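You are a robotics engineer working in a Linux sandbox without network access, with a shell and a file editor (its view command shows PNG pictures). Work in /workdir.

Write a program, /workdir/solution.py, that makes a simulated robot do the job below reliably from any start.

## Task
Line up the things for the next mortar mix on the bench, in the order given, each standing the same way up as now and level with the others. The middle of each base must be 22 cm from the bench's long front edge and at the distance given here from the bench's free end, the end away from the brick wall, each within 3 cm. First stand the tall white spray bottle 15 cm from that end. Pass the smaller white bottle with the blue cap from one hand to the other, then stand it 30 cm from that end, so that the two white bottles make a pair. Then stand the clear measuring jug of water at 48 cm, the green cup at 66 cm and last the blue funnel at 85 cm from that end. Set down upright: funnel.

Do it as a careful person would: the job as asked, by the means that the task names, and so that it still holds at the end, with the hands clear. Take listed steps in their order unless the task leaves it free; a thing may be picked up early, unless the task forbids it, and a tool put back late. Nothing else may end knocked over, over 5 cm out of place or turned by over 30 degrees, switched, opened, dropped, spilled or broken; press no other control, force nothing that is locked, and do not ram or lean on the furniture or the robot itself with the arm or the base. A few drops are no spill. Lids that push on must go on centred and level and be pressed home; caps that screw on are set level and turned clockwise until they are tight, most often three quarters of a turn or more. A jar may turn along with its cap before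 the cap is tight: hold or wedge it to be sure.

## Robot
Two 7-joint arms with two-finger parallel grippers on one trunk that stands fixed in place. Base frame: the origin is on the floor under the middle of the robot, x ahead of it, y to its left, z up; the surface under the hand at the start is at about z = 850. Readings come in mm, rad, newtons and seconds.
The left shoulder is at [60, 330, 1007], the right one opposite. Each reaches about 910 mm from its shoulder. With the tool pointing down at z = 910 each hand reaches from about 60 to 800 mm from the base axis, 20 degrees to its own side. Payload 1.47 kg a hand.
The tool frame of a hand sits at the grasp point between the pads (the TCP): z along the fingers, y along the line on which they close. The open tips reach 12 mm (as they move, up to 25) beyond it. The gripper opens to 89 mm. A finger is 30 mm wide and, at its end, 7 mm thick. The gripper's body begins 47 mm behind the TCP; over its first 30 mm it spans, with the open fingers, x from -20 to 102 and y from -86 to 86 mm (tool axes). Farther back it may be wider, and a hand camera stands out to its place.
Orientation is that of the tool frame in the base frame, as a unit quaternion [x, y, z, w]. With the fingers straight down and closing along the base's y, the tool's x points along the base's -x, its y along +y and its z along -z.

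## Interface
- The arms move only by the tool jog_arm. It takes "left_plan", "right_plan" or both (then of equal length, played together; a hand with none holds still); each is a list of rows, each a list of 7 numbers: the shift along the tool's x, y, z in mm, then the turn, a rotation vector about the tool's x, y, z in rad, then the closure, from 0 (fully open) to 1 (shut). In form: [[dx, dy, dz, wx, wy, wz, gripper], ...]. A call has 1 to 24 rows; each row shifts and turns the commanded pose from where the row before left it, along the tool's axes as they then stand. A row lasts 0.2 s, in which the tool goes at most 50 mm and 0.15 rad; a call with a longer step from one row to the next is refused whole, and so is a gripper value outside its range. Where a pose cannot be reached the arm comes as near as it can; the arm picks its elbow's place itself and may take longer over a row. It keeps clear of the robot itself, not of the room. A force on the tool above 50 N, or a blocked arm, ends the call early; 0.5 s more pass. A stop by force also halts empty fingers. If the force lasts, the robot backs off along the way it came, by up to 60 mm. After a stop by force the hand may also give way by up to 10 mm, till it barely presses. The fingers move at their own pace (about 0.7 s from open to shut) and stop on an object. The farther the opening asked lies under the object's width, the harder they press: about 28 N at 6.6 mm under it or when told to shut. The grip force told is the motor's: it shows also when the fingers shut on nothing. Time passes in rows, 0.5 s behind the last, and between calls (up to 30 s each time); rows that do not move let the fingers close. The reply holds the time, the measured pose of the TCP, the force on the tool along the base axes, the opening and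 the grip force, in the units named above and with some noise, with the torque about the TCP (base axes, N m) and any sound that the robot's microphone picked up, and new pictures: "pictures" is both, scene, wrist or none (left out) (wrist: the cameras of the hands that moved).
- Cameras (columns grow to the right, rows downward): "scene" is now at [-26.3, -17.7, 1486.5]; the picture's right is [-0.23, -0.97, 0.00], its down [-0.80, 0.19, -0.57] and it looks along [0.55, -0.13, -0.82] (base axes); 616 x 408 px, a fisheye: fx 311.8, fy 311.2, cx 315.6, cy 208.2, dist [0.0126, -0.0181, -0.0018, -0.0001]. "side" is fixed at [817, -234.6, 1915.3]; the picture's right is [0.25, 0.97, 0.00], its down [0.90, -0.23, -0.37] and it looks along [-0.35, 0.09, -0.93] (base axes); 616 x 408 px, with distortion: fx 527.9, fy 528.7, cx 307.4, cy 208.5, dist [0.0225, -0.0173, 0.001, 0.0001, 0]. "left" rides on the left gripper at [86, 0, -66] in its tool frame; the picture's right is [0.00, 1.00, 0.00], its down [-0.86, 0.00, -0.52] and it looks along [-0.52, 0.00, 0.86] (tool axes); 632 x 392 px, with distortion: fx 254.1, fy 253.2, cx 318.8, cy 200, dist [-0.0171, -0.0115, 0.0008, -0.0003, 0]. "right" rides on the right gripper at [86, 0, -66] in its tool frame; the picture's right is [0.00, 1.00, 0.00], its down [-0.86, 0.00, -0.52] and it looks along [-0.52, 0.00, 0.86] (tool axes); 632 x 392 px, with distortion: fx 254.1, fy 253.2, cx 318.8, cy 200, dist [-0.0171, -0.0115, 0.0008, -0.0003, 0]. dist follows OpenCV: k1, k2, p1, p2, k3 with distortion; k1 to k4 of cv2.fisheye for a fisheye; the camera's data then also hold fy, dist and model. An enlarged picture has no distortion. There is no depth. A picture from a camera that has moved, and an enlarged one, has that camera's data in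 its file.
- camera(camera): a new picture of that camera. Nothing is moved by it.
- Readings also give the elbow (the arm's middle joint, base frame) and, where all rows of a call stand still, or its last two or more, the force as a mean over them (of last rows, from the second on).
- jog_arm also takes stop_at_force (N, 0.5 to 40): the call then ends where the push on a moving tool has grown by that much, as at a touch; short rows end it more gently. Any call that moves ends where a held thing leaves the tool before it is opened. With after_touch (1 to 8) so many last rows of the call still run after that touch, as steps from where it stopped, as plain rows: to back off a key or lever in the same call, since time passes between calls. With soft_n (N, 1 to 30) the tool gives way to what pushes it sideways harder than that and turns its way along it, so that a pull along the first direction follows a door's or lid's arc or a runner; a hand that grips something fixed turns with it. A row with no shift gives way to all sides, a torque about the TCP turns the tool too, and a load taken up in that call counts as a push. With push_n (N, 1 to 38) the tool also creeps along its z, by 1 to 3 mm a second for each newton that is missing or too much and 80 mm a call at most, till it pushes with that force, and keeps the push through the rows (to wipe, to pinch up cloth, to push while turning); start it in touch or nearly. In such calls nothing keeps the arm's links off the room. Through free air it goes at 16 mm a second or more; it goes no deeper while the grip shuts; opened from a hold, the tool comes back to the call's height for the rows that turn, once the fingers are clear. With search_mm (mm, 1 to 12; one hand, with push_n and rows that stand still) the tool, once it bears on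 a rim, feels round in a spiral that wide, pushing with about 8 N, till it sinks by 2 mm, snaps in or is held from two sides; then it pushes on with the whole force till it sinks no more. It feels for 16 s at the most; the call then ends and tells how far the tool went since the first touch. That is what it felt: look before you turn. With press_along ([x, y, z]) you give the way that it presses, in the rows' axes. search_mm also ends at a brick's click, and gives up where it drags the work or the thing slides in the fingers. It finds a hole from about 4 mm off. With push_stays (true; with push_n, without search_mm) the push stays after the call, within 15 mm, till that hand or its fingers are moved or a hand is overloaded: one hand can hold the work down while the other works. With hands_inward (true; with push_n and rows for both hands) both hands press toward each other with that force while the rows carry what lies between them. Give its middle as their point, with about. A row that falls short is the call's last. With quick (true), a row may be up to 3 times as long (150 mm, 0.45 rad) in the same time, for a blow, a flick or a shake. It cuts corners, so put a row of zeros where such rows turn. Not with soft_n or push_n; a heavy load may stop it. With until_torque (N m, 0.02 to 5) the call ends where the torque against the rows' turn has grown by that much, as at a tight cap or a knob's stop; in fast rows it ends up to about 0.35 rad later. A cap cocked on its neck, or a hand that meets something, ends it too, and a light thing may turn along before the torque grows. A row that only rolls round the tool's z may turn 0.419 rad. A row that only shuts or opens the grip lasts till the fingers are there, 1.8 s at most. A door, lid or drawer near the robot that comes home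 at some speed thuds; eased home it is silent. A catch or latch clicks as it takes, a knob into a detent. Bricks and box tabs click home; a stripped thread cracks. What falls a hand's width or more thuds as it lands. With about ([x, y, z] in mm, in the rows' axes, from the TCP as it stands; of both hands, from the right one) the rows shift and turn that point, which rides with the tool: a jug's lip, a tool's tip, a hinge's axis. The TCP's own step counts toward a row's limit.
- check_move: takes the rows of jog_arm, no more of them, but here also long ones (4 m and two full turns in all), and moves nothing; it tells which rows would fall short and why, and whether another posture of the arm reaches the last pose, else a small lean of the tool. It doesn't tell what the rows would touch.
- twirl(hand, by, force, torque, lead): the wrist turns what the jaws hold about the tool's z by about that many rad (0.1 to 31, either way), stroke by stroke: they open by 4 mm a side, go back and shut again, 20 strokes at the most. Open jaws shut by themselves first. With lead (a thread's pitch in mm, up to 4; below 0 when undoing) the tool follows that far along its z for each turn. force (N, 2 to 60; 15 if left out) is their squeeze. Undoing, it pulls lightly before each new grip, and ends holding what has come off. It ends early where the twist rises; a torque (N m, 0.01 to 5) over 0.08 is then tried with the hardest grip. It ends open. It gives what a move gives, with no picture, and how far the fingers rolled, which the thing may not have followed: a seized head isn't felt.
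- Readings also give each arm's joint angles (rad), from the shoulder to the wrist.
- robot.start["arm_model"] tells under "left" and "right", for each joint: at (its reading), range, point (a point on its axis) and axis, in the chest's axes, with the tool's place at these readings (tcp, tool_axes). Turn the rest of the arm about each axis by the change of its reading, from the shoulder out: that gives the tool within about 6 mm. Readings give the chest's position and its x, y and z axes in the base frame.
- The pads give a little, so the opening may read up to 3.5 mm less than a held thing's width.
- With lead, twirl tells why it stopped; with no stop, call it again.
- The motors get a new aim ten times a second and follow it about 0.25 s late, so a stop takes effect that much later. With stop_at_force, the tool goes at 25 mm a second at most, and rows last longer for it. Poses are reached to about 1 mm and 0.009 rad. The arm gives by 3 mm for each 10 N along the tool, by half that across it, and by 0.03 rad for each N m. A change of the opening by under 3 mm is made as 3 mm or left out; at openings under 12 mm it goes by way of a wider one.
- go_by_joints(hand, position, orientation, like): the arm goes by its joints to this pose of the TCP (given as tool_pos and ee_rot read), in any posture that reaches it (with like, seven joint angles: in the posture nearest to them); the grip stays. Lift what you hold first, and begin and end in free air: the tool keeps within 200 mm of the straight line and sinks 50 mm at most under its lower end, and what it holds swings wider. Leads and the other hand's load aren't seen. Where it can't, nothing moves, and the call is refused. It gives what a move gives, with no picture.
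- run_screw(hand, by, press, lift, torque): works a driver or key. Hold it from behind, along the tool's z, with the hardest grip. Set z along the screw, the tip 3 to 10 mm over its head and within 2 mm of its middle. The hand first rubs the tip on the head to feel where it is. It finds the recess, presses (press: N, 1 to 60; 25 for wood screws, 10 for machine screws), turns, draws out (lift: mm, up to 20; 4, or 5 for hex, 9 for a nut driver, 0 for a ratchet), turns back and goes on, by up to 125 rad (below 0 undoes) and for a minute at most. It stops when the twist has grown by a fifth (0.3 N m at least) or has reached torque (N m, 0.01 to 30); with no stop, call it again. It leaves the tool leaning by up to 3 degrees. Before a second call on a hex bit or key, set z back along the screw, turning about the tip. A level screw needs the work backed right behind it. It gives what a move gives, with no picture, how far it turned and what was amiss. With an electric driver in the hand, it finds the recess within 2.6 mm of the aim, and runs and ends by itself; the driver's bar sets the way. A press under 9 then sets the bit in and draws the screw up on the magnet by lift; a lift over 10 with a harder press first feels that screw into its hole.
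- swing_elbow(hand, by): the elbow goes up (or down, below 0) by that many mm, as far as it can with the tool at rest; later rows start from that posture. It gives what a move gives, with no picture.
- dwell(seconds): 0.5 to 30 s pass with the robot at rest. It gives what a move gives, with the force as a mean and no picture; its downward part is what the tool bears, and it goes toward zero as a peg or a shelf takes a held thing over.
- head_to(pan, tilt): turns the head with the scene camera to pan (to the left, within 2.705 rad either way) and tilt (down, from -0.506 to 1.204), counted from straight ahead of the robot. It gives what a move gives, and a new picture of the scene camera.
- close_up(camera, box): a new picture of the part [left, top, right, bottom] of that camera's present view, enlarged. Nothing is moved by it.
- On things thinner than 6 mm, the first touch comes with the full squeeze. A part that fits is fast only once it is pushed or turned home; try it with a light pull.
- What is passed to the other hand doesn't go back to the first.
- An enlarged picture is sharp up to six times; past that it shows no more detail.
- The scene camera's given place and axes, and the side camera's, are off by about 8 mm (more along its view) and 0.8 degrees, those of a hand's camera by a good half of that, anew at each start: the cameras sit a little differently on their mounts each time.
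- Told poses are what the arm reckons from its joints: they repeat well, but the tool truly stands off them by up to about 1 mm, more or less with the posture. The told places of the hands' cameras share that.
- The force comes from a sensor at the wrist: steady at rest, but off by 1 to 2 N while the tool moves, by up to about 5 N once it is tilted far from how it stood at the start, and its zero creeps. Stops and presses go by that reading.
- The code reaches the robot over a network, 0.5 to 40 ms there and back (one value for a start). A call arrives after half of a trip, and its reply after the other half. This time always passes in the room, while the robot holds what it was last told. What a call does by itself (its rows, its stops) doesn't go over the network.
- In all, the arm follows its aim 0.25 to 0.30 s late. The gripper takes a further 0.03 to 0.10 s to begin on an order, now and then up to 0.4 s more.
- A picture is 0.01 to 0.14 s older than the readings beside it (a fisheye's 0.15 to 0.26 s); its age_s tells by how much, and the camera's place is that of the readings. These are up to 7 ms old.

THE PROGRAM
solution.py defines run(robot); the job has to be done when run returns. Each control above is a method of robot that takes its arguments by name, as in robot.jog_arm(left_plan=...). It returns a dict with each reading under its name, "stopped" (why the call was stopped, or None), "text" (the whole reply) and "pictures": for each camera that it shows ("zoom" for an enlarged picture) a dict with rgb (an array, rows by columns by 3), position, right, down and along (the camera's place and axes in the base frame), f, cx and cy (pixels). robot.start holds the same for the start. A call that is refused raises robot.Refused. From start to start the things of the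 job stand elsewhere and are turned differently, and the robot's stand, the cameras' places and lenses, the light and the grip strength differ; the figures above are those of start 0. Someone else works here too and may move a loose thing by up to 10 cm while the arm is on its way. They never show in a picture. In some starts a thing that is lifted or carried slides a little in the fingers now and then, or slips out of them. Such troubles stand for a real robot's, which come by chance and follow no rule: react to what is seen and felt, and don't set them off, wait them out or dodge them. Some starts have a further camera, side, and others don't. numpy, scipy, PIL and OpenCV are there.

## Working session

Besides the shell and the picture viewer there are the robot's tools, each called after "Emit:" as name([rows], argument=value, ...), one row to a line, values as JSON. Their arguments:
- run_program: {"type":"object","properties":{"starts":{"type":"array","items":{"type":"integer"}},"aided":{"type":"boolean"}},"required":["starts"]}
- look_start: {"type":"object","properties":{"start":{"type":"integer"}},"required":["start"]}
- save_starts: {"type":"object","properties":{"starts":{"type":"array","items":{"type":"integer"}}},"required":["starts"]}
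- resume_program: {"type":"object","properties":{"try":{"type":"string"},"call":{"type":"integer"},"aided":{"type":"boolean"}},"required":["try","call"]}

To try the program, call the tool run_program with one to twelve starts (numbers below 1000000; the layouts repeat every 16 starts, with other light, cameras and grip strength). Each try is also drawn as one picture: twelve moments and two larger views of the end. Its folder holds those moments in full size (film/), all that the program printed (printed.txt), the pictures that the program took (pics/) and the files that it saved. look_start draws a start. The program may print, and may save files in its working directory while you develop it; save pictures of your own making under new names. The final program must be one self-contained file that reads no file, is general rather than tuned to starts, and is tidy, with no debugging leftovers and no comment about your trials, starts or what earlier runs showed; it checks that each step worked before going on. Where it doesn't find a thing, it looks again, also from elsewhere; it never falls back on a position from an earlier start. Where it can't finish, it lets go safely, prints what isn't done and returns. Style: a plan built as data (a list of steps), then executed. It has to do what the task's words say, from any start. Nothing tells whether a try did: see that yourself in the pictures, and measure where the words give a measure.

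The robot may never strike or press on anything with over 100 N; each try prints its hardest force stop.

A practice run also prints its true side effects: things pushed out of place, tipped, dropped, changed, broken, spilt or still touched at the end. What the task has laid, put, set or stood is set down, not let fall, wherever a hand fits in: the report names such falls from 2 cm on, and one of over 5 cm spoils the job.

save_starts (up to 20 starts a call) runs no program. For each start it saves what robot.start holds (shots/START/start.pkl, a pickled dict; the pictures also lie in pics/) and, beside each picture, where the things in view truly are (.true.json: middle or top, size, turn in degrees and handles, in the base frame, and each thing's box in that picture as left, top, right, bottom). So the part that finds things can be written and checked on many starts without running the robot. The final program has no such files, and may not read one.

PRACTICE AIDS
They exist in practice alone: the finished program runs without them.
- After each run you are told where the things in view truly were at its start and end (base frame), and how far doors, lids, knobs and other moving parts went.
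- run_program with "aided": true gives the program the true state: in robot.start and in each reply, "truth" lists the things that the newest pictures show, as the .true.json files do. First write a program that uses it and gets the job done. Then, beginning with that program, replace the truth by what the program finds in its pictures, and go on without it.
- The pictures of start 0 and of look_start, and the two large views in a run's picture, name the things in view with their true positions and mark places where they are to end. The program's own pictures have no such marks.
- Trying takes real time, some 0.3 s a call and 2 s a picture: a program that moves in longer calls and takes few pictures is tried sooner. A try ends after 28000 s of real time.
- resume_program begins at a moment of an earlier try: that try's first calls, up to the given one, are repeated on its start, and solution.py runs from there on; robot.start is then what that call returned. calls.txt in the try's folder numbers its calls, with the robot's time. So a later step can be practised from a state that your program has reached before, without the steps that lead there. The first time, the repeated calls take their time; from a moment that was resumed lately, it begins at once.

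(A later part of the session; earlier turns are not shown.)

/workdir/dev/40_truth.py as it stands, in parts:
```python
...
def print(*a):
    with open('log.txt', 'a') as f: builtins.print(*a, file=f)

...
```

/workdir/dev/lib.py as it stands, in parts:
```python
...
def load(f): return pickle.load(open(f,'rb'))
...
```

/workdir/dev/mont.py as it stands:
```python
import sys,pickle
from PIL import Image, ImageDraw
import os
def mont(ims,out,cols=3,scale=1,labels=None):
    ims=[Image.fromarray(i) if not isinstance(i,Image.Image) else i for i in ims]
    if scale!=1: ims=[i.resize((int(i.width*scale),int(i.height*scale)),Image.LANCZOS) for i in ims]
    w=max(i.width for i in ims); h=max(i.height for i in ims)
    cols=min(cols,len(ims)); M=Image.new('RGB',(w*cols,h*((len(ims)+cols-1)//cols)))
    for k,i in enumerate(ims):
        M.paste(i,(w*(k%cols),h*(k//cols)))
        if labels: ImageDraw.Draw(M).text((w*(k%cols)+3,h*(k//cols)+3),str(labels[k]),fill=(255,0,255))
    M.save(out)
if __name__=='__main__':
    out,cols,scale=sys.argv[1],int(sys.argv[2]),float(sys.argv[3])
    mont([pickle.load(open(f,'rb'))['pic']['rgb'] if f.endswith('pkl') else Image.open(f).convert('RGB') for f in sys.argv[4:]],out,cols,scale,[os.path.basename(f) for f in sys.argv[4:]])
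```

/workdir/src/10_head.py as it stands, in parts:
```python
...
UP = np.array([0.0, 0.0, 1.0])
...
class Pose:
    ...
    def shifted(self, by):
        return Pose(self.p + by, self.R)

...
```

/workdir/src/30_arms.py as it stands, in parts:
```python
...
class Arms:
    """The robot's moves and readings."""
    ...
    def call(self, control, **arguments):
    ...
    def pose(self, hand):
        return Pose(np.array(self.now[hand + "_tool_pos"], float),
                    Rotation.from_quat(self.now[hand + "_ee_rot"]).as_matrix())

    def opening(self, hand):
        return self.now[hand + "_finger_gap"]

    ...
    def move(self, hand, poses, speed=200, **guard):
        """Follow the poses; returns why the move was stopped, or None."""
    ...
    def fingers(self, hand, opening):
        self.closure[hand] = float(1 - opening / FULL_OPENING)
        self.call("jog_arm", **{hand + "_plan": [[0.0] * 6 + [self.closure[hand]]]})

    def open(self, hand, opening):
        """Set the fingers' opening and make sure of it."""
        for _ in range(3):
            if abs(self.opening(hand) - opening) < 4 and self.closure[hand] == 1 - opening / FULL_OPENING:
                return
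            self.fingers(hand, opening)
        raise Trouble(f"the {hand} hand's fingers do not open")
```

```bash
cd /workdir; cat dev/90_log.py dev/build.sh; cat runs/011_start20/printed.txt | head -80; ls runs
```

```text
# ================================================================ DEV LOGGING
import builtins as _b, time as _t, collections as _c, pickle as _p
def print(*a):
    with open('log.txt', 'a') as f: _b.print(*a, file=f)
_NAMES = {'spray bottle': ('spray bottle', -2.5), 'plasticiser bottle': ('small bottle', 0), 'measuring jug': ('jug', 14.5), 'mixing cup': ('cup', 0), 'funnel': ('funnel', 10)}
_TR = {}; _RAW = {}; _T = _c.defaultdict(lambda: [0, 0.]); _N = [0]; _J = []
def _take(rep, now):
    for t in rep.get('truth', []) or []:
        if t['name'] == 'front of the bench': _TR['corner'] = np.array([t['top'][0] - 130, t['top'][1] + 900, 850.])
        key = (np.array(t.get('centre', t.get('top', [0, 0, 0]))), t.get('tilt', 0))
        n = t['name']
        if n in _NAMES:
            n, off = _NAMES[n]; yaw = np.radians(t['yaw'])
            p = np.array(t['centre']) - off * flat(yaw); p[2] = t['foot_top_z'][0]
            _TR[n] = Pose(p, turn(yaw * UP))
        held = _J and _J[0].hold and _J[0].hold.name == n
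        if n in _RAW and (np.abs(key[0] - _RAW[n][0]).max() > 2.5 and not held or abs(key[1] - _RAW[n][1]) > 2):
            print('      * truth', n, 'moved', np.round(key[0] - _RAW[n][0]), 'tilt', key[1], 'z', t.get('foot_top_z'), 't', now['time'])
        _RAW[n] = key
_call = Arms.call
def _timed(self, control, **a):
    t = _t.perf_counter(); _N[0] += 1
    try:
        r = _call(self, control, **a)
        _take(r, self.now)
        if r.get('stopped') and 'as much as was asked' not in r['stopped']: print('   STOP', _N[0], r['stopped'])
        if control == 'check_move' and 'every row' not in r['text']: print('   check', r['text'][:150])
        if control != 'check_move':
            for x in r['text'].split('\n'):
                if 'sound' in x or 'heard' in x: print('   SOUND', x)
        if control == 'jog_arm' and _J and _J[0].hold:
            h = _J[0].hold.hand; n = _J[0].hold.name
            print('    .', _N[0], 't', r['time'], h, np.round(r[h + '_tool_pos']), 'F', r[h + '_wrist_force'], 'gap', r[h + '_finger_gap'], r[h + '_gripper_force'], 'in-hand err', np.round(_TR[n].p - _J[0].held_pose().p) if n in _TR else '')
        if control in ('camera', 'close_up'):
            pic = r['pictures']['zoom' if control == 'close_up' else a['camera']]
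            pic = dict(pic, rgb=cv2.imencode('.png', pic['rgb'])[1])
            _p.dump(dict(cam=a['camera'], pic=pic, truth=r.get('truth'), last={k: v for k, v in self.now.items() if k not in ('pictures', 'truth', 'arm_model')}), open(f'c{_N[0]:04d}.pkl', 'wb'))
        return r
    except Trouble as e:
        print('   REFUSED', e); raise
    finally: _T[control][0] += 1; _T[control][1] += _t.perf_counter() - t
Arms.call = _timed
def _wrap(cls, name, before=None, after=None):
    f = getattr(cls, name)
    def g(self, *a, **k):
        if before: before(self, *a)
        r = f(self, *a, **k)
        if after: after(self, r, *a)
        return r
    setattr(cls, name, g)
def _err(n, pose): return f"err {np.round(pose.p - _TR[n].p)} {np.degrees(wrap(pose.yaw - _TR[n].yaw)) if n in ('jug', 'funnel', 'spray bottle') else 0:.0f}" if n in _TR else np.round(pose.p)
def _az(j, h): return round(np.degrees(swing_and_twist(h.tool(j.eyes.poses[h.name]).R)[1]))
_wrap(Job, '__init__', after=lambda j, r, robot: (_J.append(j), _take(robot.start, robot.start)))
_wrap(Job, 'attempt', before=lambda j, s: print('==', s.thing, 'call', _N[0], 't', j.arms.now['time']))
_wrap(Job, 'tour', before=lambda j, s: print('tour', s, j.eyes.lost))
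_wrap(Job, 'take', before=lambda j, h: print('   take', h.hand, 'az', _az(j, h), 'cost', h.grip.cost, np.round(j.eyes.poses[h.name].R @ h.grip.tool.p), 'at', np.round(j.eyes.poses[h.name].p)),
      after=lambda j, r, h: print('   gripped', _N[0], j.arms.opening(h.hand), j.arms.now[h.hand + '_gripper_force'], j.arms.now[h.hand + '_wrist_force'], np.round(j.arms.now[h.hand + '_joint angles'], 1)))
_wrap(Job, 'choose_meeting', after=lambda j, r, *a: print('   meeting', np.round(r[1]), _az(j, r[0]), _az(j, r[2])))
_wrap(Job, 'let_go', before=lambda j, h: print('   let go', _N[0], h.hand, np.round(j.arms.pose(h.hand).p), j.arms.now[h.hand + '_wrist_force'], j.arms.opening(h.hand)))
_wrap(Arms, 'untwist', after=lambda a, r, h: print('untwist', h, np.round(a.pose(h).p), np.round(a.now[h + '_joint angles'], 1)))
_wrap(Eyes, 'follow', after=lambda e, s, n, v: (v.camera != 'scene' or s.fit < .42 or np.linalg.norm(s.pose.p - e.poses[n].p) > 10) and print('     see', _N[0], n, v.camera, f'fit {s.fit:.2f} seen {s.seen:.1f} shift {np.linalg.norm(s.pose.p - e.poses[n].p):.0f}', _err(n, s.pose)))
_wrap(Eyes, 'learn_bench', after=lambda e, r, v: (print('bench', e.bench and (np.round(e.bench.corner - _TR.get('corner', 0), 1), np.round(np.degrees(e.bench.inward[1]), 2))), _p.dump((e.mounts, e.whites), open('cal2.pkl', 'wb'))))
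def _spy(name, show):
    f = globals()[name]
    def g(*a, **k):
        r = f(*a, **k); show(r, *a); return r
    globals()[name] = g
_spy('calibrate', lambda r, *a: print('calibrate', r[1]))
_spy('find_bench', lambda r, *a: print('clearness', round(r[1], 2)))
_spy('search', lambda s, v, n, spots, b: len(spots) > 20 and print('   found', n, f'{s.fit:.2f} seen {s.seen:.1f}', _err(n, s.pose)))
_spy('level_route', lambda r, *a: print('   route room', round(r[1]), 'corners', len(r[0])))
_run = run
def run(robot):
    t = _t.perf_counter()
    try: _run(robot)
    except Exception:
        import traceback; print(traceback.format_exc()); raise
    finally:
        j = _J[0]
        if 'corner' in _TR:
            for s in PLAN:
                if s.thing in _TR: print('END', s.thing, np.round(_TR[s.thing].p - _TR['corner'] - (220, -s.from_end, 0)), 'tilt', _RAW[s.thing][1])
        print('sim', j.arms.now['time'], 'real', round(_t.perf_counter() - t), 'cpu', round(_t.process_time()), {k: (v[0], round(v[1])) for k, v in _T.items()})
#!/bin/sh
cd /workdir
if [ "$1" = final ]; then cat src/*.py > solution.py; else cat src/*.py dev/90_log.py > solution.py; fi
python -c "import solution" && wc -l solution.py; rm -rf __pycache__
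plane [-0.2 -0.4 -0.3  1.7  0.3  2.  -1.9] [ -10. -327. 1296.]
  [ 608. -179. 1090.] short 2 [ 0.1  0.4  0.3  1.2 -0.1  1.6 -0.8] [ 207. -306. 1264.]
  [ 533.   50. 1090.] short 2 [ 0.5  0.6  0.4  0.9 -0.2  1.7 -0.3] [ 228. -223. 1228.]
  [ 398. -380. 1060.] short 2 [ 0.  -0.5 -0.1  2.2 -0.1  1.4 -1.9] [ -27. -336. 1292.]
  [ 535. -170. 1060.] short 2 [ 0.2  0.1  0.1  1.7 -0.   1.4 -1.5] [ 130. -309. 1296.]
  [ 416. -182. 1080.] short 1 [ 0.2 -0.3  0.2  2.   0.1  1.4 -0.4] [  16. -326. 1301.]
  [ 580. -350. 1080.] short 1 [-0.   0.1 -0.   1.5  0.   1.5 -0.8] [ 155. -333. 1289.]
  [ 330. -420. 1230.] short 3 [-0.2 -0.4 -0.3  1.7  0.3  2.  -1.8] [ -16. -335. 1295.]
  [ 760. -130. 1080.] short 2 [ 0.1  0.5  0.1  1.4  0.5  0.8 -0.9] [ 235. -303. 1246.]
  [ 570.   20. 1080.] short 2 [ 0.4  0.   0.2  2.   0.4  0.4 -0.5] [ 110. -298. 1299.]
  [ 330. -420. 1230.] short 2 [ 0.3 -0.5 -0.6  1.7  0.1  2.  -1.7] [ -31. -387. 1285.]
  [ 400. -460. 1100.] short 1 [-0.1 -0.4 -0.2  2.  -0.1  1.5 -0.3] [  -5. -337. 1297.]
  [ 480.   30. 1100.] short 2 [ 0.4  0.3  0.4  1.3 -0.1  1.6  0.8] [ 178. -260. 1271.]
  [ 330. -420. 1230.] short 3 [ 0.2 -0.5 -0.5  1.7  0.2  2.  -1.7] [ -29. -375. 1288.]
plane+swing [-0.3 -0.4 -0.3  1.7  0.3  2.  -1.9] [  -8. -327. 1297.]
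  [ 608. -179. 1090.] short 2 [ 0.1  0.3  0.3  1.2 -0.1  1.6 -0.8] [ 207. -306. 1265.] -> [0.1 0.3 0.3] [ 207. -306. 1265.] 0.8s
  [ 533.   50. 1090.] short 1 [ 0.5  0.6  0.4  0.9 -0.2  1.7 -0.3] [ 227. -224. 1229.] -> [0.5 0.6 0.4] [ 227. -224. 1229.] 0.8s
  [ 398. -380. 1060.] short 2 [-0.  -0.5 -0.1  2.2 -0.1  1.4 -1.9] [ -26. -335. 1292.] -> [-0.  -0.5 -0.1] [ -26. -335. 1292.] 0.8s
  [ 535. -170. 1060.] short 2 [ 0.2  0.1  0.2  1.7 -0.   1.4 -1.5] [ 132. -309. 1295.] -> [0.2 0.1 0.2] [ 132. -309. 1295.] 0.8s
  [ 416. -182. 1080.] short 2 [ 0.1 -0.3  0.2  2.   0.1  1.4 -0.4] [  14. -326. 1301.] -> [ 0.1 -0.3  0.2] [  14. -326. 1301.] 0.8s
  [ 580. -350. 1080.] short 1 [-0.   0.2 -0.   1.5  0.   1.5 -0.8] [ 156. -334. 1289.] -> [-0.   0.1 -0. ] [ 155. -333. 1289.] 0.8s
  [ 330. -420. 1230.] short 1 [-0.2 -0.4 -0.3  1.7  0.3  2.  -1.9] [ -13. -334. 1296.] -> [-0.2 -0.4 -0.3] [ -12. -334. 1296.] 0.9s
  [ 760. -130. 1080.] short 1 [ 0.1  0.5  0.1  1.4  0.5  0.7 -0.9] [ 234. -304. 1247.] -> [0.1 0.5 0.1] [ 234. -304. 1247.] 0.9s
  [ 570.   20. 1080.] short 1 [ 0.4  0.   0.2  2.   0.4  0.4 -0.5] [ 110. -298. 1299.] -> [0.4 0.  0.2] [ 110. -298. 1299.] 0.9s
  [ 330. -420. 1230.] short 1 [ 0.3 -0.5 -0.6  1.7  0.1  2.  -1.7] [ -35. -387. 1284.] -> [ 0.1 -0.5 -0.5] [ -24. -359. 1291.] 1.1s
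  [ 400. -460. 1100.] short 1 [-0.2 -0.4 -0.1  2.  -0.   1.5 -0.3] [-1.000e+00 -3.200e+02  1.298e+03] -> [-0.2 -0.4 -0.1] [-1.000e+00 -3.200e+02  1.298e+03] 0.9s
  [ 480.   30. 1100.] short 1 [ 0.3  0.3  0.6  1.3 -0.2  1.6  0.8] [ 186. -265. 1269.] -> [0.3 0.3 0.6] [ 185. -266. 1269.] 0.9s
  [ 330. -420. 1230.] short 4 [ 0.  -0.5 -0.4  1.7  0.2  2.  -1.8] [ -27. -354. 1291.] -> [-0.3 -0.4 -0.2] [  -8. -318. 1296.] 1.1s
B [-2.4  0.7  2.4  1.7 -0.1  1.9 -1.4] [ -37. -464. 1255.]
  [ 608. -179. 1090.] short 2 [-2.4 -0.4  2.4  1.2  0.3  1.6 -1. ] [ 195. -245. 1258.]
  [ 533.   50. 1090.] short 2 [-2.1 -0.6  2.6  1.   0.3  1.7 -0.6] [ 191. -178. 1227.]
  [ 398. -380. 1060.] short 3 [-2.2  0.7  2.4  2.2 -0.5  1.5 -1.5] [  -8. -483. 1253.]
  [ 535. -170. 1060.] short 2 [-1.8 -0.1  2.1  1.7  0.1  1.4 -1.6] [ 121. -282. 1294.]
  [ 416. -182. 1080.] short 1 [-1.9  0.4  2.5  2.  -0.2  1.4 -0.1] [  60. -415. 1292.]
  [ 580. -350. 1080.] short 1 [-2.2 -0.3  2.   1.5  0.3  1.5 -0.9] [ 162. -277. 1282.]
  [ 330. -420. 1230.] short 1 [-2.2  0.8  2.4  1.7 -0.2  2.  -1.3] [ -29. -502. 1233.]
  [ 760. -130. 1080.] short 2 [-0.5  0.6  0.9  1.4 -0.1  0.7 -0.5] [ 254. -380. 1227.]
  [ 570.   20. 1080.] short 2 [-0.6  0.1  1.2  2.   0.2  0.4 -0.4] [ 119. -312. 1298.]
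  [ 330. -420. 1230.] short 3 [-0.5 -0.4 -0.1  1.7  0.4  2.  -2. ] [   6. -303. 1299.]
  [ 400. -460. 1100.] short 1 [-0.8 -0.4  0.4  2.   0.1  1.5 -0.5] [  25. -264. 1295.]
  [ 480.   30. 1100.] short 1 [-0.1  0.5  1.1  1.3 -0.5  1.6  1. ] [ 222. -295. 1254.]
  [ 330. -420. 1230.] short 1 [-1.5  1.3  2.6  1.6 -0.6  2.2 -0.7] [  95. -597. 1134.]
002_start14
003_start5
004_start0
005_start0
006_start11
006_start14
006_start21
006_start38
007_start21
007_start30
007_start43
007_start51
007_start56
007_start63
008_start56
009_start56
010_start19
010_start20
010_start25
010_start31
010_start38
010_start46
011_start20
```

```bash
cd /workdir; tail -40 solution.py; grep -h "untwist" runs/010*/log.txt; grep -h gripped runs/010*/log.txt | head -50
```

```text
    def go(self, hand, poses, speed=200, **guard):
        """Follow the poses to their end, or raise Trouble."""
        stopped = self.move(hand, poses, speed, **guard)
        short = np.linalg.norm(self.pose(hand).p - poses[-1].p)
        if stopped or short > 8:
            raise Trouble(f"the {hand} hand stopped {short:.0f} mm short ({stopped})")

    def untwist(self, hand):
        """Rise above all things, then go by the joints to the resting place and posture."""
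        self.move(hand, [self.pose(hand).at_height(max(self.pose(hand).p[2], REST[hand].p[2]))])
        self.call("go_by_joints", hand=hand, position=REST[hand].p.tolist(), like=REST_POSTURE,
                  orientation=Rotation.from_matrix(REST[hand].R).as_quat().tolist())

    def fingers(self, hand, opening):
        self.closure[hand] = float(1 - opening / FULL_OPENING)
        self.call("jog_arm", **{hand + "_plan": [[0.0] * 6 + [self.closure[hand]]]})

    def open(self, hand, opening):
        """Set the fingers' opening and make sure of it."""
        for _ in range(3):
            if abs(self.opening(hand) - opening) < 4 and self.closure[hand] == 1 - opening / FULL_OPENING:
                return
            self.fingers(hand, opening)
        raise Trouble(f"the {hand} hand's fingers do not open")
def run(robot):
    global REST_POSTURE
    a=Arms(robot); h='right'
    P=lambda x,y,z,az,l=0: Pose(np.array([x,y,z],float),pointing(np.radians(az),np.radians(l)))
    seq=[P(608,-179,1090,63),P(533,50,1090,63),P(398,-380,1060,105),P(535,-170,1060,105),P(416,-182,1080,42),P(580,-350,1080,42),REST[h],P(760,-130,1080,46,42),P(570,20,1080,46,42),REST[h],P(400,-460,1100,0),P(480,30,1100,0),REST[h]]
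    a.untwist('left')
    for tag,like,sw in (('plane',[-0.5,-0.4,0,1.6,0,1.9,-2.0],0),('plane+swing',[-0.5,-0.4,0,1.6,0,1.9,-2.0],1),('B',[-2.0,0.4,1.9,1.7,0,1.9,-1.5],0)):
        REST_POSTURE=like; a.untwist(h); print(tag,np.round(a.now[h+'_joint angles'],1),np.round(a.now[h+'_elbow']))
        for p in seq:
            t=a.now['time']; a.move(h,[p],250); s=f"  {p.p} short {np.linalg.norm(a.pose(h).p-p.p):.0f} {np.round(a.now[h+'_joint angles'],1)} {np.round(a.now[h+'_elbow'])}"
            if sw:
                t=a.now['time']
                try: r=a.call('swing_elbow',hand=h,by=100); s+=f" -> {np.round(a.now[h+'_joint angles'],1)[:3]} {np.round(a.now[h+'_elbow'])} {a.now['time']-t:.1f}s"
                except Trouble as e: s+=str(e)[:100]
            print(s)
untwist left [ 330.  420. 1230.] [ 0.6 -0.7 -0.7  1.7 -0.   1.9 -1.5]
untwist right [ 330. -420. 1230.] [ 0.6 -0.6 -0.7  1.7 -0.   1.9 -1.5]
untwist left [ 330.  420. 1230.] [ 0.6 -0.6 -0.7  1.7 -0.   1.9 -1.5]
untwist right [ 329. -421. 1230.] [ 0.6 -0.6 -0.7  1.7  0.   1.9 -1.5]
untwist left [ 330.  420. 1230.] [ 0.6 -0.6 -0.7  1.7 -0.   1.9 -1.5]
untwist right [ 330. -420. 1230.] [ 0.6 -0.6 -0.7  1.7  0.   1.9 -1.5]
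untwist left [ 330.  420. 1230.] [ 0.6 -0.7 -0.7  1.7 -0.   1.9 -1.5]
untwist right [ 330. -420. 1230.] [ 0.6 -0.6 -0.7  1.7 -0.   1.9 -1.5]
untwist left [ 330.  421. 1230.] [ 0.6 -0.6 -0.7  1.7  0.   1.9 -1.5]
untwist right [ 329. -420. 1230.] [ 0.6 -0.6 -0.7  1.7 -0.   1.9 -1.5]
untwist left [ 330.  420. 1230.] [ 0.6 -0.6 -0.7  1.7  0.   1.9 -1.5]
untwist right [ 330. -420. 1230.] [ 0.6 -0.7 -0.7  1.7 -0.   1.9 -1.5]
   gripped 35 24.0 28.0 [-0.1, -0.4, 0.5] [ 0.9 -0.7 -0.6  2.1 -0.4  1.6 -1.1]
   gripped 60 37.1 28.3 [-0.1, 0.0, -0.1] [ 0.6 -0.3 -0.3  2.2 -0.1  1.2  0.4]
   gripped 80 69.4 27.7 [-0.2, 0.0, 0.2] [ 0.7 -0.2  0.1  2.5 -1.5  0.6 -1.2]
   gripped 110 5.8 27.0 [0.1, 0.3, 0.1] [ 0.8  0.6 -0.6  1.4  0.4  1.  -0.6]
   gripped 132 5.1 26.0 [-2.1, -0.7, 3.5] [ 1.2 -0.5 -1.5  2.2 -0.5  0.9 -1.8]
   gripped 156 18.2 28.2 [-0.2, -0.2, 0.2] [ 1.6 -0.1 -0.9  2.2 -0.1  1.1  0.2]
   gripped 35 24.1 28.3 [0.7, -0.4, 0.3] [ 1.1 -0.2 -0.7  1.8 -0.1  1.5 -1.2]
   gripped 60 37.1 28.0 [0.1, 0.2, 0.2] [ 0.8  0.2 -0.9  1.7  0.2  1.3 -0.1]
   gripped 80 69.7 28.4 [0.0, -0.2, 0.2] [ 0.4 -0.3  0.4  2.6 -1.3  0.5 -1.2]
   gripped 117 5.1 27.0 [0.5, 0.1, 0.2] [ 2.6 -1.  -1.7  1.3 -1.   1.6 -1.3]
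   gripped 141 4.8 26.0 [-1.4, -0.1, 3.7] [ 1.3 -0.9 -1.5  2.1 -0.8  1.2  1. ]
   gripped 165 18.0 27.9 [0.2, -0.2, 0.0] [ 2.3 -0.8 -1.4  2.1 -0.8  1.3  0.4]
   gripped 35 24.0 25.7 [0.7, -0.6, 0.5] [ 1.   0.5 -1.2  1.3  0.7  1.7 -1.6]
   gripped 60 37.6 26.1 [-0.4, -0.2, 2.5] [ 0.6 -0.4 -0.4  2.3 -0.2  0.8 -0. ]
   gripped 79 70.0 25.8 [-0.3, 0.1, 0.3] [ 0.5 -0.4  0.1  2.6 -1.3  0.7 -1.2]
   gripped 108 5.6 25.4 [-0.1, 1.0, 0.2] [ 0.7  0.2 -0.5  1.8  0.1  1.1 -1.7]
   gripped 130 5.2 24.8 [-0.8, -0.1, 2.3] [ 0.5  0.1 -0.9  2.1  0.3  0.9 -2.6]
   gripped 154 18.0 25.3 [0.3, 0.1, 0.3] [ 0.9  0.  -0.2  2.   0.   1.1 -0.2]
   gripped 35 24.1 27.9 [0.3, 0.0, 0.1] [ 1.2 -0.2 -0.9  1.8 -0.2  1.5 -1.3]
   gripped 61 37.0 27.6 [0.7, -0.3, -0.1] [ 0.5 -0.4 -0.8  2.2 -0.3  1.3 -0.1]
   gripped 77 37.0 27.5 [-0.6, 0.5, 2.3] [ 0.5 -0.4 -0.8  2.2 -0.3  1.3 -0.2]
   gripped 100 68.0 27.8 [0.4, -1.7, -0.1] [ 0.7 -0.3  0.1  2.6 -1.4  0.6 -1.2]
   gripped 130 5.3 27.1 [0.6, 0.3, -0.2] [ 2.5 -0.6 -2.   1.6 -0.6  1.3 -0.4]
   gripped 153 5.3 26.5 [-0.8, -0.3, 3.5] [ 1.4 -1.7 -1.1  2.5 -1.3  1.8 -1. ]
   gripped 178 5.9 27.7 [1.0, -0.4, -0.6] [ 0.7  0.3  0.1  1.7 -0.1  1.2 -0.2]
   gripped 200 18.2 27.9 [0.4, -0.3, 0.0] [ 1.8 -0.9 -1.2  2.3 -0.8  1.4  0.3]
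   gripped 219 18.2 27.7 [0.2, -0.3, -0.2] [ 1.7 -1.  -1.2  2.2 -0.9  1.5  0.2]
   gripped 35 24.0 28.1 [0.0, 0.1, -0.5] [ 1.1 -0.3 -0.5  1.9 -0.2  1.5 -1. ]
   gripped 60 37.2 27.6 [-0.2, 0.2, 0.0] [ 0.5 -0.5 -0.5  2.3 -0.3  1.3 -0.1]
   gripped 86 36.8 28.1 [-0.4, 0.3, 2.5] [ 0.9  0.2  0.   1.7 -0.   1.3  0.7]
   gripped 104 36.8 27.8 [0.0, -0.9, 2.3] [ 0.9  0.2  0.   1.7 -0.   1.3  0.7]
   gripped 122 36.8 27.4 [0.2, -0.4, 2.6] [ 0.9  0.2  0.1  1.7 -0.   1.3  0.7]
   gripped 140 36.8 27.8 [0.5, 1.0, 2.6] [ 0.9  0.2  0.1  1.7 -0.   1.3  0.7]
   gripped 158 36.8 27.7 [-0.6, -0.5, 1.5] [ 0.8  0.2  0.1  1.7 -0.   1.3  0.7]
   gripped 176 36.8 28.0 [0.0, 0.1, 2.5] [ 0.8  0.2  0.1  1.7 -0.   1.3  0.7]
   gripped 194 36.8 28.5 [-0.6, 0.5, 0.4] [ 0.8  0.2  0.1  1.7 -0.   1.3  0.7]
   gripped 212 36.8 28.0 [-0.6, 0.2, 2.4] [ 0.8  0.2  0.2  1.7 -0.   1.3  0.7]
   gripped 231 36.8 27.8 [-0.1, -0.4, -0.3] [ 0.8  0.3  0.2  1.5 -0.1  1.3  0.8]
   gripped 35 24.0 20.8 [0.4, -0.1, -0.3] [ 1.  -0.1 -0.4  1.7 -0.3  1.7 -1. ]
   gripped 60 37.2 20.2 [-0.2, -0.1, 2.7] [ 0.8  0.2 -0.8  1.7  0.2  1.3  0. ]
   gripped 79 69.6 21.3 [-0.3, 0.5, 0.0] [ 0.2 -0.2  0.5  2.5 -1.4  0.5 -1.2]
   gripped 147 8.9 21.0 [0.5, -0.3, 0.8] [ 2.8 -0.9 -2.2  1.3 -0.8  0.5  0. ]
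   gripped 170 5.5 20.0 [-0.8, -0.3, 2.8] [ 1.6 -0.7 -1.6  2.  -0.7  1.1  1. ]
   gripped 194 18.7 21.0 [0.0, 0.0, 0.7] [ 2.3 -0.4 -1.6  2.1 -0.9  0.9  1.1]
```

```bash
cd /workdir; grep -v "^    \. \|trigger\|bottle cap" runs/010_start38/log.txt | head -90; cat dev/lib.py
```

```text
untwist left [ 330.  421. 1230.] [ 0.6 -0.6 -0.7  1.7  0.   1.9 -1.5]
untwist right [ 329. -420. 1230.] [ 0.6 -0.6 -0.7  1.7 -0.   1.9 -1.5]
tour (0, 0, 0) {'cup', 'spray bottle', 'jug', 'funnel', 'small bottle'}
calibrate 3612
clearness 0.44
bench (array([1., 1., 0.]), np.float64(0.0))
   found spray bottle 0.74 seen 4.1 err [3. 1. 0.] 0
   found small bottle 0.77 seen 3.8 err [2. 0. 0.] 0
   found jug 0.66 seen 6.1 err [ 1. -0.  0.] 0
   found funnel 0.71 seen 4.4 err [2. 0. 0.] 0
   found cup 0.72 seen 4.8 err [2. 0. 0.] 0
== spray bottle call 26 t 31.3
   take left az -90 cost 0.0 [  0.   0. 258.] at [416. 158. 850.]
     see 31 spray bottle left fit 0.81 seen 0.7 shift 3 err [-0.  2.  0.] 0
     see 34 spray bottle left fit 0.73 seen 0.7 shift 2 err [-0.  4.  0.] 0
   gripped 35 24.0 28.1 [0.0, 0.1, -0.5] [ 1.1 -0.3 -0.5  1.9 -0.2  1.5 -1. ]
   route room 113 corners 1
      * truth spray bottle moved [  0.   0. -29.] tilt 0 z [850.0, 1120.0] t 73.8
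   let go 43 left [ 531.  400. 1109.] [0.3, -0.1, -6.0] 24.0
     see 46 spray bottle left fit 0.81 seen 0.7 shift 1 err [1. 2. 0.] 0
== small bottle call 48 t 76.2
   meeting [381. 101. 850.] 15 -165
   take right az 15 cost 0.0 [  0.   0. 163.] at [ 404. -371.  850.]
     see 56 small bottle right fit 0.64 seen 0.9 shift 4 err [-1. -2.  0.] 0
     see 59 small bottle right fit 0.74 seen 0.9 shift 0 err [-1. -2.  0.] 0
   gripped 60 37.2 27.6 [-0.2, 0.2, 0.0] [ 0.5 -0.5 -0.5  2.3 -0.3  1.3 -0.1]
   route room 24 corners 9
   take left az -165 cost 0.0 [-4. -1. 92.] at [381. 102. 891.]
small bottle: the left hand has no free way
      * truth small bottle moved [  0.   1. -39.] tilt 0 z [850.0, 1015.0] t 110.1
   let go 73 right [ 381.  101. 1015.] [0.1, -0.1, -2.4] 37.2
     see 76 small bottle right fit 0.78 seen 0.9 shift 2 err [-1. -2.  0.] 0
== small bottle call 77 t 112.3
   meeting [381. 101. 850.] 15 -165
   take right az 15 cost 0.0 [  0.   0. 163.] at [382. 100. 850.]
     see 82 small bottle right fit 0.77 seen 0.9 shift 1 err [ 0. -1.  0.] 0
     see 85 small bottle right fit 0.77 seen 0.9 shift 1 err [-1. -2.  0.] 0
   gripped 86 36.8 28.1 [-0.4, 0.3, 2.5] [ 0.9  0.2  0.   1.7 -0.   1.3  0.7]
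   route room 75 corners 1
   take left az -165 cost 0.0 [-4. -1. 92.] at [381. 101. 891.]
small bottle: the left hand has no free way
      * truth small bottle moved [  0.   1. -39.] tilt 0 z [850.0, 1015.0] t 129.2
   let go 91 right [ 381.  101. 1014.] [0.0, -0.5, -2.3] 36.8
     see 94 small bottle right fit 0.77 seen 0.9 shift 2 err [-0. -2.  0.] 0
== small bottle call 95 t 131.5
   meeting [381. 101. 850.] 15 -165
   take right az 15 cost 0.0 [  0.   0. 163.] at [381.  99. 850.]
     see 100 small bottle right fit 0.75 seen 0.9 shift 0 err [-0. -2.  0.] 0
     see 103 small bottle right fit 0.75 seen 0.9 shift 0 err [-0. -2.  0.] 0
   gripped 104 36.8 27.8 [0.0, -0.9, 2.3] [ 0.9  0.2  0.   1.7 -0.   1.3  0.7]
   route room 73 corners 1
   take left az -165 cost 0.0 [-4. -1. 92.] at [382. 101. 890.]
small bottle: the left hand has no free way
      * truth small bottle moved [  0.   0. -38.] tilt 0 z [850.0, 1015.0] t 147.8
   let go 109 right [ 381.  101. 1014.] [0.0, -0.1, -2.5] 36.8
     see 112 small bottle right fit 0.77 seen 0.9 shift 2 err [-0. -2.  0.] 0
== small bottle call 113 t 150.0
   meeting [381. 101. 850.] 15 -165
   take right az 15 cost 0.0 [  0.   0. 163.] at [381.  99. 850.]
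     see 118 small bottle right fit 0.79 seen 0.9 shift 0 err [-0. -2.  0.] 0
     see 121 small bottle right fit 0.74 seen 0.9 shift 0 err [-0. -2.  0.] 0
   gripped 122 36.8 27.4 [0.2, -0.4, 2.6] [ 0.9  0.2  0.1  1.7 -0.   1.3  0.7]
   route room 71 corners 1
   take left az -164 cost 0.0 [-4. -1. 92.] at [381. 102. 890.]
small bottle: the left hand has no free way
      * truth small bottle moved [  0.   0. -39.] tilt 0 z [850.0, 1015.0] t 167.7
   let go 127 right [ 381.  102. 1014.] [0.1, 0.0, -2.4] 36.8
     see 130 small bottle right fit 0.79 seen 0.9 shift 1 err [-1. -1.  0.] 0
== small bottle call 131 t 169.9
   meeting [381. 101. 850.] 16 -164
   take right az 16 cost 0.0 [  0.   0. 163.] at [381. 101. 850.]
     see 136 small bottle right fit 0.75 seen 0.9 shift 1 err [-2. -2.  0.] 0
     see 139 small bottle right fit 0.77 seen 0.9 shift 0 err [-2. -2.  0.] 0
   gripped 140 36.8 27.8 [0.5, 1.0, 2.6] [ 0.9  0.2  0.1  1.7 -0.   1.3  0.7]
   route room 73 corners 1
   take left az -165 cost 0.0 [-4. -1. 92.] at [381. 101. 889.]
small bottle: the left hand has no free way
      * truth small bottle moved [  0.   0. -38.] tilt 0 z [850.0, 1015.0] t 186.6
   let go 145 right [ 381.  101. 1014.] [0.1, -0.3, -2.2] 36.8
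     see 148 small bottle right fit 0.77 seen 0.9 shift 1 err [-1. -1.  0.] 0
== small bottle call 149 t 188.9
   meeting [381. 101. 850.] 15 -165
   take right az 15 cost 0.0 [  0.   0. 163.] at [382. 100. 850.]
     see 154 small bottle right fit 0.75 seen 0.9 shift 0 err [-1. -1.  0.] 0
     see 157 small bottle right fit 0.77 seen 0.9 shift 1 err [-1. -2.  0.] 0
   gripped 158 36.8 27.7 [-0.6, -0.5, 1.5] [ 0.8  0.2  0.1  1.7 -0.   1.3  0.7]
   route room 73 corners 1
   take left az -165 cost 0.0 [-4. -1. 92.] at [381. 101. 890.]
small bottle: the left hand has no free way
      * truth small bottle moved [  0.   1. -38.] tilt 0 z [850.0, 1015.0] t 205.1
import sys, glob, pickle, os, time
sys.path.insert(0,'/workdir/dev')
from mont import mont
for f in ['10_head','20_shapes','30_arms','40_views','42_outlines']:
    if os.path.exists(f'/workdir/src/{f}.py'): exec(open(f'/workdir/src/{f}.py').read())
def load(f): return pickle.load(open(f,'rb'))
NAMES = {'spray bottle': ('spray bottle', -2.5), 'plasticiser bottle': ('small bottle', 0), 'measuring jug': ('jug', 14.5), 'mixing cup': ('cup', 0), 'funnel': ('funnel', 10)}
def truth(tr):
    out={}
    for t in tr:
        if t['name']=='front of the bench': out['corner']=np.array([t['top'][0]-130,t['top'][1]+900,850.])
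        if t['name'] in NAMES:
            n,off=NAMES[t['name']]; yaw=np.radians(t['yaw']); p=np.array(t['centre'])-off*flat(yaw); p[2]=t['foot_top_z'][0]
            out[n]=Pose(p,turn(yaw*UP))
    return out
OLD=[d for d in sorted(glob.glob('/workdir/runs/00[67]*')) if os.path.exists(d+'/z1.pkl')]
def survey(d):
    ds=[load(f'{d}/{n}.pkl') for n in ['v001','v002','v003','v004','v005','v006','v007','z0','z1']]
    return ds,[View(x['cam'],x['pic'],NOTHING) for x in ds]
def robot_balls(last):
    out=[np.zeros((0,6))]
    for h in SIDE:
        if h+'_tool_pos' not in last: continue
        t=Pose(np.array(last[h+'_tool_pos'],float),Rotation.from_quat(last[h+'_ee_rot']).as_matrix())
        hs=hand_solid(last[h+'_finger_gap'])[:-3]
        out.append(placed(hs,t))
        w=t.backed(247).p; e=np.array(last[h+'_elbow'])
        out.append(balls((*(w+(e-w)*k),55) for k in np.linspace(0,1,8)))
    return np.vstack(out)
def mkview(x,d):
    m,col=load(d+'/cal.pkl')
    v=View(x['cam'],x['pic'],NOTHING); v.remount(m[CAMERAS.index(x['cam'])]); w=col[x['cam']]/np.array([1.13,1,.88]); v.white=np.float32(w/w[1]); v.robot=robot_balls(x['last'])
    return v
def draw(v,name,pose,im,scale=1,blockers=np.zeros((0,6))):
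    parts=PARTS[name]
    p,dirs,cues=outline(parts,pose.inverse().place(v.pose.p))
    p=pose.place(p); px=v.project(p); h=hidden(p,v.pose.p,np.vstack([v.robot,blockers]))
    for q,hh in zip(px,h):
        if q[0]>-100: cv2.circle(im,tuple(int(c*16) for c in (q+.5)*scale-.5),20,(0,255,255) if hh else (255,0,0),-1,cv2.LINE_AA,4)
for f in ['44_eyes','50_routes','60_job']: exec(open(f'/workdir/src/{f}.py').read().replace('def run(','def run_('))
def loadc(f):
    x=load(f); x['pic']['rgb']=cv2.imdecode(x['pic']['rgb'],1); return x
def tool(l,h): return Pose(np.array(l[h+'_tool_pos'],float),Rotation.from_quat(l[h+'_ee_rot']).as_matrix())
```

```bash
cd /workdir; python -c "
import pickle,glob
f=sorted(glob.glob('shots/*/start.pkl'))[0]
s=pickle.load(open(f,'rb'))
for h in ('left','right'):
    m=s['arm_model'][h]
    js=m['joints'] if 'joints' in m else m
    print(h, m.keys() if hasattr(m,'keys') else type(m))
    try:
        for j in js: print(j)
    except Exception as e: print(e)
"; grep -h "STOP\|SOUND\|truth.*moved" runs/010*/log.txt | grep -v "trigger\|bottle cap" | head -60
```

```text
left dict_keys(['at', 'range', 'point', 'axis', 'slides', 'tcp', 'tool_axes'])
at
range
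point
axis
slides
tcp
tool_axes
right dict_keys(['at', 'range', 'point', 'axis', 'slides', 'tcp', 'tool_axes'])
at
range
point
axis
slides
tcp
tool_axes
      * truth spray bottle moved [  0.   0. -30.] tilt 0 z [850.0, 1120.0] t 74.5
      * truth small bottle moved [  0.  -1. -37.] tilt 0 z [850.0, 1015.0] t 132.8
      * truth jug moved [  0.   1. -29.] tilt 0 z [850.0, 996.0] t 161.2
      * truth cup moved [ 1. -5.  1.] tilt 0 z [851.0, 938.0] t 174.6
      * truth cup moved [ -1.   0. -27.] tilt 1 z [852.0, 939.0] t 185.5
      * truth funnel moved [  1.  -1. -29.] tilt 0 z [850.0, 975.0] t 208.9
      * truth spray bottle moved [  1.   1. -30.] tilt 0 z [850.0, 1120.0] t 73.5
      * truth small bottle moved [  1.  -1. -39.] tilt 0 z [850.0, 1015.0] t 132.8
      * truth jug moved [  0.   0. -29.] tilt 1 z [849.0, 997.0] t 165.7
      * truth cup moved [-3. -2.  2.] tilt 0 z [851.0, 938.0] t 182.9
      * truth cup moved [  2.   1. -25.] tilt 0 z [853.0, 939.0] t 193.9
      * truth cup moved [-1. -1. -3.] tilt 0 z [850.0, 936.0] t 195.1
      * truth funnel moved [  0.   0. -30.] tilt 0 z [850.0, 975.0] t 217.3
      * truth spray bottle moved [  1.   1. -30.] tilt 0 z [850.0, 1120.0] t 75.3
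      * truth small bottle moved [  1.   0. -36.] tilt 0 z [850.0, 1015.0] t 134.2
      * truth jug moved [ -1.   0. -27.] tilt 1 z [850.0, 997.0] t 162.6
      * truth cup moved [ 1. -3.  1.] tilt 0 z [851.0, 938.0] t 175.5
      * truth cup moved [ -1.  -1. -26.] tilt 1 z [853.0, 940.0] t 186.4
      * truth cup moved [ 0.  1. -3.] tilt 0 z [850.0, 936.0] t 187.6
      * truth funnel moved [  0.   1. -28.] tilt 0 z [850.0, 975.0] t 210.6
      * truth spray bottle moved [  0.   0. -31.] tilt 0 z [850.0, 1120.0] t 74.5
   STOP 62 stopped in row 5 (right hand): the held thing left the tool; the commanded pose is now the measured one
      * truth small bottle moved [  0.   0. -40.] tilt 0 z [850.0, 1015.0] t 153.3
      * truth jug moved [  0.   0. -25.] tilt 1 z [849.0, 997.0] t 182.4
      * truth jug moved [-38. -24.   0.] tilt 0 z [850.0, 995.0] t 189.5
      * truth cup moved [ 0. -3.  2.] tilt 0 z [851.0, 938.0] t 194.9
      * truth cup moved [  1.   1. -27.] tilt 0 z [853.0, 939.0] t 204.8
      * truth cup moved [-1.  0. -3.] tilt 0 z [850.0, 936.0] t 205.9
      * truth jug moved [  0.   0. -24.] tilt 1 z [849.0, 997.0] t 228.0
      * truth funnel moved [  0.   1. -29.] tilt 0 z [850.0, 975.0] t 264.2
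      * truth spray bottle moved [  0.   0. -29.] tilt 0 z [850.0, 1120.0] t 73.8
      * truth small bottle moved [  0.   1. -39.] tilt 0 z [850.0, 1015.0] t 110.1
      * truth small bottle moved [  0.   1. -39.] tilt 0 z [850.0, 1015.0] t 129.2
      * truth small bottle moved [  0.   0. -38.] tilt 0 z [850.0, 1015.0] t 147.8
      * truth small bottle moved [  0.   0. -39.] tilt 0 z [850.0, 1015.0] t 167.7
      * truth small bottle moved [  0.   0. -38.] tilt 0 z [850.0, 1015.0] t 186.6
      * truth small bottle moved [  0.   1. -38.] tilt 0 z [850.0, 1015.0] t 205.1
      * truth small bottle moved [  0.   0. -38.] tilt 0 z [850.0, 1015.0] t 224.1
      * truth small bottle moved [ -1.   0. -39.] tilt 0 z [850.0, 1015.0] t 245.2
      * truth small bottle moved [-2.  7. 26.] tilt 6 z [874.0, 1045.0] t 259.1
      * truth small bottle moved [  0.   0. -24.] tilt 5 z [850.0, 1021.0] t 262.9
      * truth small bottle moved [-9. 27.  3.] tilt 13 z [849.0, 1027.0] t 264.0
      * truth small bottle moved [-5. 15. -6.] tilt 0 z [850.0, 1015.0] t 265.2
      * truth small bottle moved [ 3. -7. 27.] tilt 6 z [874.0, 1046.0] t 278.3
      * truth small bottle moved [  0.   0. -26.] tilt 6 z [850.0, 1021.0] t 283.0
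      * truth small bottle moved [  8. -31.   3.] tilt 16 z [849.0, 1027.0] t 284.1
      * truth small bottle moved [  7. -23.  -6.] tilt 0 z [850.0, 1015.0] t 285.3
      * truth spray bottle moved [  0.   1. -29.] tilt 0 z [850.0, 1120.0] t 76.3
      * truth small bottle moved [  0.  -1. -37.] tilt 0 z [850.0, 1015.0] t 134.5
      * truth jug moved [-3. -2.  1.] tilt 0 z [850.0, 996.0] t 152.6
      * truth jug moved [-3.  0.  1.] tilt 0 z [850.0, 996.0] t 161.9
      * truth jug moved [-3. -3.  1.] tilt 0 z [850.0, 996.0] t 171.7
      * truth jug moved [  0.   0. -30.] tilt 1 z [850.0, 996.0] t 194.3
      * truth funnel moved [45. 31.  0.] tilt 0 z [850.0, 975.0] t 203.0
      * truth cup moved [  0.   0. -27.] tilt 1 z [852.0, 939.0] t 218.7
      * truth funnel moved [  1.   0. -32.] tilt 0 z [850.0, 975.0] t 242.1
```

```bash
cd /workdir; grep -n "t 259.1" runs/010_start38/log.txt; awk '/call 20[0-9] t|call 21[0-9] t/{f=1} f' runs/010_start38/log.txt | grep -v "trigger\|bottle cap" | head -70; python -c "
import pickle,glob
f=sorted(glob.glob('shots/*/start.pkl'))[0]
s=pickle.load(open(f,'rb'))
for h in ('left','right'): print(s['arm_model'][h]['range'])"
```

```text
179:      * truth small bottle moved [-2.  7. 26.] tilt 6 z [874.0, 1045.0] t 259.1
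180:      * truth bottle cap moved [ 0.  0. 27.] tilt 6 z [1027.0, 1046.0] t 259.1
181:    . 213 t 259.1 right [ 381.  101. 1053.] F [-0.1, -0.3, -3.5] gap 38.0 28.0 in-hand err [  1.   8. -16.]
== small bottle call 203 t 247.6
   meeting [381. 101. 850.] 15 -165
   take right az 15 cost 0.0 [  0.   0. 163.] at [381. 101. 850.]
     see 208 small bottle right fit 0.76 seen 0.9 shift 0 err [-1. -1.  0.] 0
     see 211 small bottle right fit 0.76 seen 0.9 shift 1 err [ 0. -2.  0.] 0
   gripped 212 36.8 28.0 [-0.6, 0.2, 2.4] [ 0.8  0.2  0.2  1.7 -0.   1.3  0.7]
      * truth small bottle moved [-2.  7. 26.] tilt 6 z [874.0, 1045.0] t 259.1
    . 213 t 259.1 right [ 381.  101. 1053.] F [-0.1, -0.3, -3.5] gap 38.0 28.0 in-hand err [  1.   8. -16.]
   route room 73 corners 1
    . 216 t 260.3 right [ 381.  102. 1052.] F [0.1, -0.4, -3.3] gap 38.0 27.9 in-hand err [  0.   8. -16.]
   take left az -165 cost 0.0 [-4. -1. 92.] at [381. 101. 889.]
small bottle: the left hand has no free way
      * truth small bottle moved [  0.   0. -24.] tilt 5 z [850.0, 1021.0] t 262.9
   let go 217 right [ 381.  102. 1029.] [0.2, -0.1, -2.6] 38.0
      * truth small bottle moved [-9. 27.  3.] tilt 13 z [849.0, 1027.0] t 264.0
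      * truth small bottle moved [-5. 15. -6.] tilt 0 z [850.0, 1015.0] t 265.2
     see 221 small bottle right fit 0.73 seen 1.9 shift 50 err [ 1. -2.  0.] 0
== small bottle call 222 t 265.2
   meeting [381. 101. 850.] 15 -165
   take right az 15 cost 0.0 [  0.   0. 163.] at [368. 149. 850.]
     see 227 small bottle right fit 0.74 seen 0.9 shift 1 err [-0. -2.  0.] 0
     see 230 small bottle right fit 0.79 seen 0.9 shift 1 err [-1. -3.  0.] 0
   gripped 231 36.8 27.8 [-0.1, -0.4, -0.3] [ 0.8  0.3  0.2  1.5 -0.1  1.3  0.8]
      * truth small bottle moved [ 3. -7. 27.] tilt 6 z [874.0, 1046.0] t 278.3
    . 232 t 278.3 right [ 367.  149. 1053.] F [0.1, -0.2, -3.2] gap 38.0 27.5 in-hand err [  3.  -7. -16.]
   route room 73 corners 2
    . 235 t 280.1 right [ 380.  101. 1054.] F [-0.1, -0.3, -3.0] gap 38.0 28.3 in-hand err [  3.  -7. -16.]
   take left az -164 cost 0.0 [-4. -1. 92.] at [381. 101. 891.]
small bottle: the left hand has no free way
      * truth small bottle moved [  0.   0. -26.] tilt 6 z [850.0, 1021.0] t 283.0
   let go 236 right [ 380.  101. 1028.] [0.1, -0.4, -2.6] 38.0
      * truth small bottle moved [  8. -31.   3.] tilt 16 z [849.0, 1027.0] t 284.1
      * truth small bottle moved [  7. -23.  -6.] tilt 0 z [850.0, 1015.0] t 285.3
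     see 240 small bottle right fit 0.68 seen 1.9 shift 64 err [ 2. -0.  0.] 0
Done: stand the spray bottle
NOT DONE: pass the small bottle
NOT DONE: stand the jug
NOT DONE: stand the cup
NOT DONE: stand the funnel
END spray bottle [ 1. -0.  0.] tilt 0
END small bottle [-131. -210.    0.] tilt 0
END jug [  74. -214.    0.] tilt 0
END cup [ -15. -276.    0.] tilt 0
END funnel [-140.  236.    0.] tilt 0
sim 289.2 real 779 cpu 84 {'head_to': (1, 4), 'jog_arm': (120, 452), 'go_by_joints': (2, 6), 'check_move': (51, 123), 'camera': (61, 96), 'close_up': (8, 16)}
[[-3.05433, 3.05433], [-2.02458, 2.05949], [-3.05433, 3.05433], [-0.05236, 3.15905], [-3.05433, 3.05433], [-1.65806, 3.10669], [-3.05433, 3.05433]]
[[-3.05433, 3.05433], [-2.02458, 2.05949], [-3.05433, 3.05433], [-0.05236, 3.15905], [-3.05433, 3.05433], [-1.65806, 3.10669], [-3.05433, 3.05433]]
```

```bash
cd /workdir; sed -n 208,222p runs/010_start38/calls.txt | cut -c1-260; ls runs/010_start38 | head -100 | tr '\n' ' '; ls runs/010_start38/pics | tail -22 | tr '\n' ' '
```

```text
208 252.2 s camera
209 253.0 s jog_arm
210 256.4 s jog_arm
211 256.4 s camera
212 257.8 s jog_arm
213 259.1 s jog_arm
214 259.1 s camera
215 259.4 s check_move
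216 260.3 s jog_arm
217 262.9 s jog_arm
218 264.0 s jog_arm
219 265.2 s jog_arm
220 265.2 s camera
221 265.3 s close_up
222 265.6 s camera
c0008.pkl c0011.pkl c0014.pkl c0017.pkl c0020.pkl c0023.pkl c0024.pkl c0025.pkl c0026.pkl c0031.pkl c0034.pkl c0037.pkl c0038.pkl c0046.pkl c0047.pkl c0048.pkl c0056.pkl c0059.pkl c0062.pkl c0063.pkl c0076.pkl c0077.pkl c0082.pkl c0085.pkl c0088.pkl c0094.pkl c0095.pkl c0100.pkl c0103.pkl c0106.pkl c0112.pkl c0113.pkl c0118.pkl c0121.pkl c0124.pkl c0130.pkl c0131.pkl c0136.pkl c0139.pkl c0142.pkl c0148.pkl c0149.pkl c0154.pkl c0157.pkl c0160.pkl c0166.pkl c0167.pkl c0172.pkl c0175.pkl c0178.pkl c0184.pkl c0185.pkl c0190.pkl c0193.pkl c0196.pkl c0202.pkl c0203.pkl c0208.pkl c0211.pkl c0214.pkl c0220.pkl c0221.pkl c0222.pkl c0227.pkl c0230.pkl c0233.pkl c0239.pkl c0240.pkl c0241.pkl cal2.pkl calls.txt film film.png log.txt pics printed.txt solution.py 231_right.json 231_right.png 234_scene.json 234_scene.png 240_right.json 240_right.png 241_zoom.json 241_zoom.png 242_scene.json 242_scene.png 247_right.json 247_right.png 250_right.json 250_right.png 253_scene.json 253_scene.png 259_right.json 259_right.png 260_zoom.json 260_zoom.png 261_scene.json 261_scene.png 
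```

```bash
cd /workdir; cat > dev/x_rel.py <<'EOF'

def run(robot):
    a=Arms(robot); h='right'; a.closure[h]=1.0
    def show(tag,r):
        for t in r.get('truth',[]):
            if t['name']=='plasticiser bottle':
                print(tag,'t',a.now['time'],np.round(a.pose(h).p),a.now[h+'_wrist_force'],a.now[h+'_torque'],a.opening(h),a.now[h+'_gripper_force'],t['centre'],t.get('tilt'),t['foot_top_z'])
    def pic(tag):
        r=a.call('camera',camera='right'); show(tag,r)
    pic('start')
    a.call('close_up',camera='scene',box=[130,200,290,360])
    print(a.move(h,[a.pose(h).shifted(-45*UP)],25,stop_at_force=3)); pic('down')
    a.call('close_up',camera='scene',box=[130,200,290,360])
    for o in (34,40,44,50,60,75):
        a.fingers(h,o); pic(f'open {o}')
    a.call('close_up',camera='scene',box=[130,200,290,360])
EOF
cat src/10_head.py src/20_shapes.py src/30_arms.py dev/x_rel.py > solution.py
```

```text
(no output)
```

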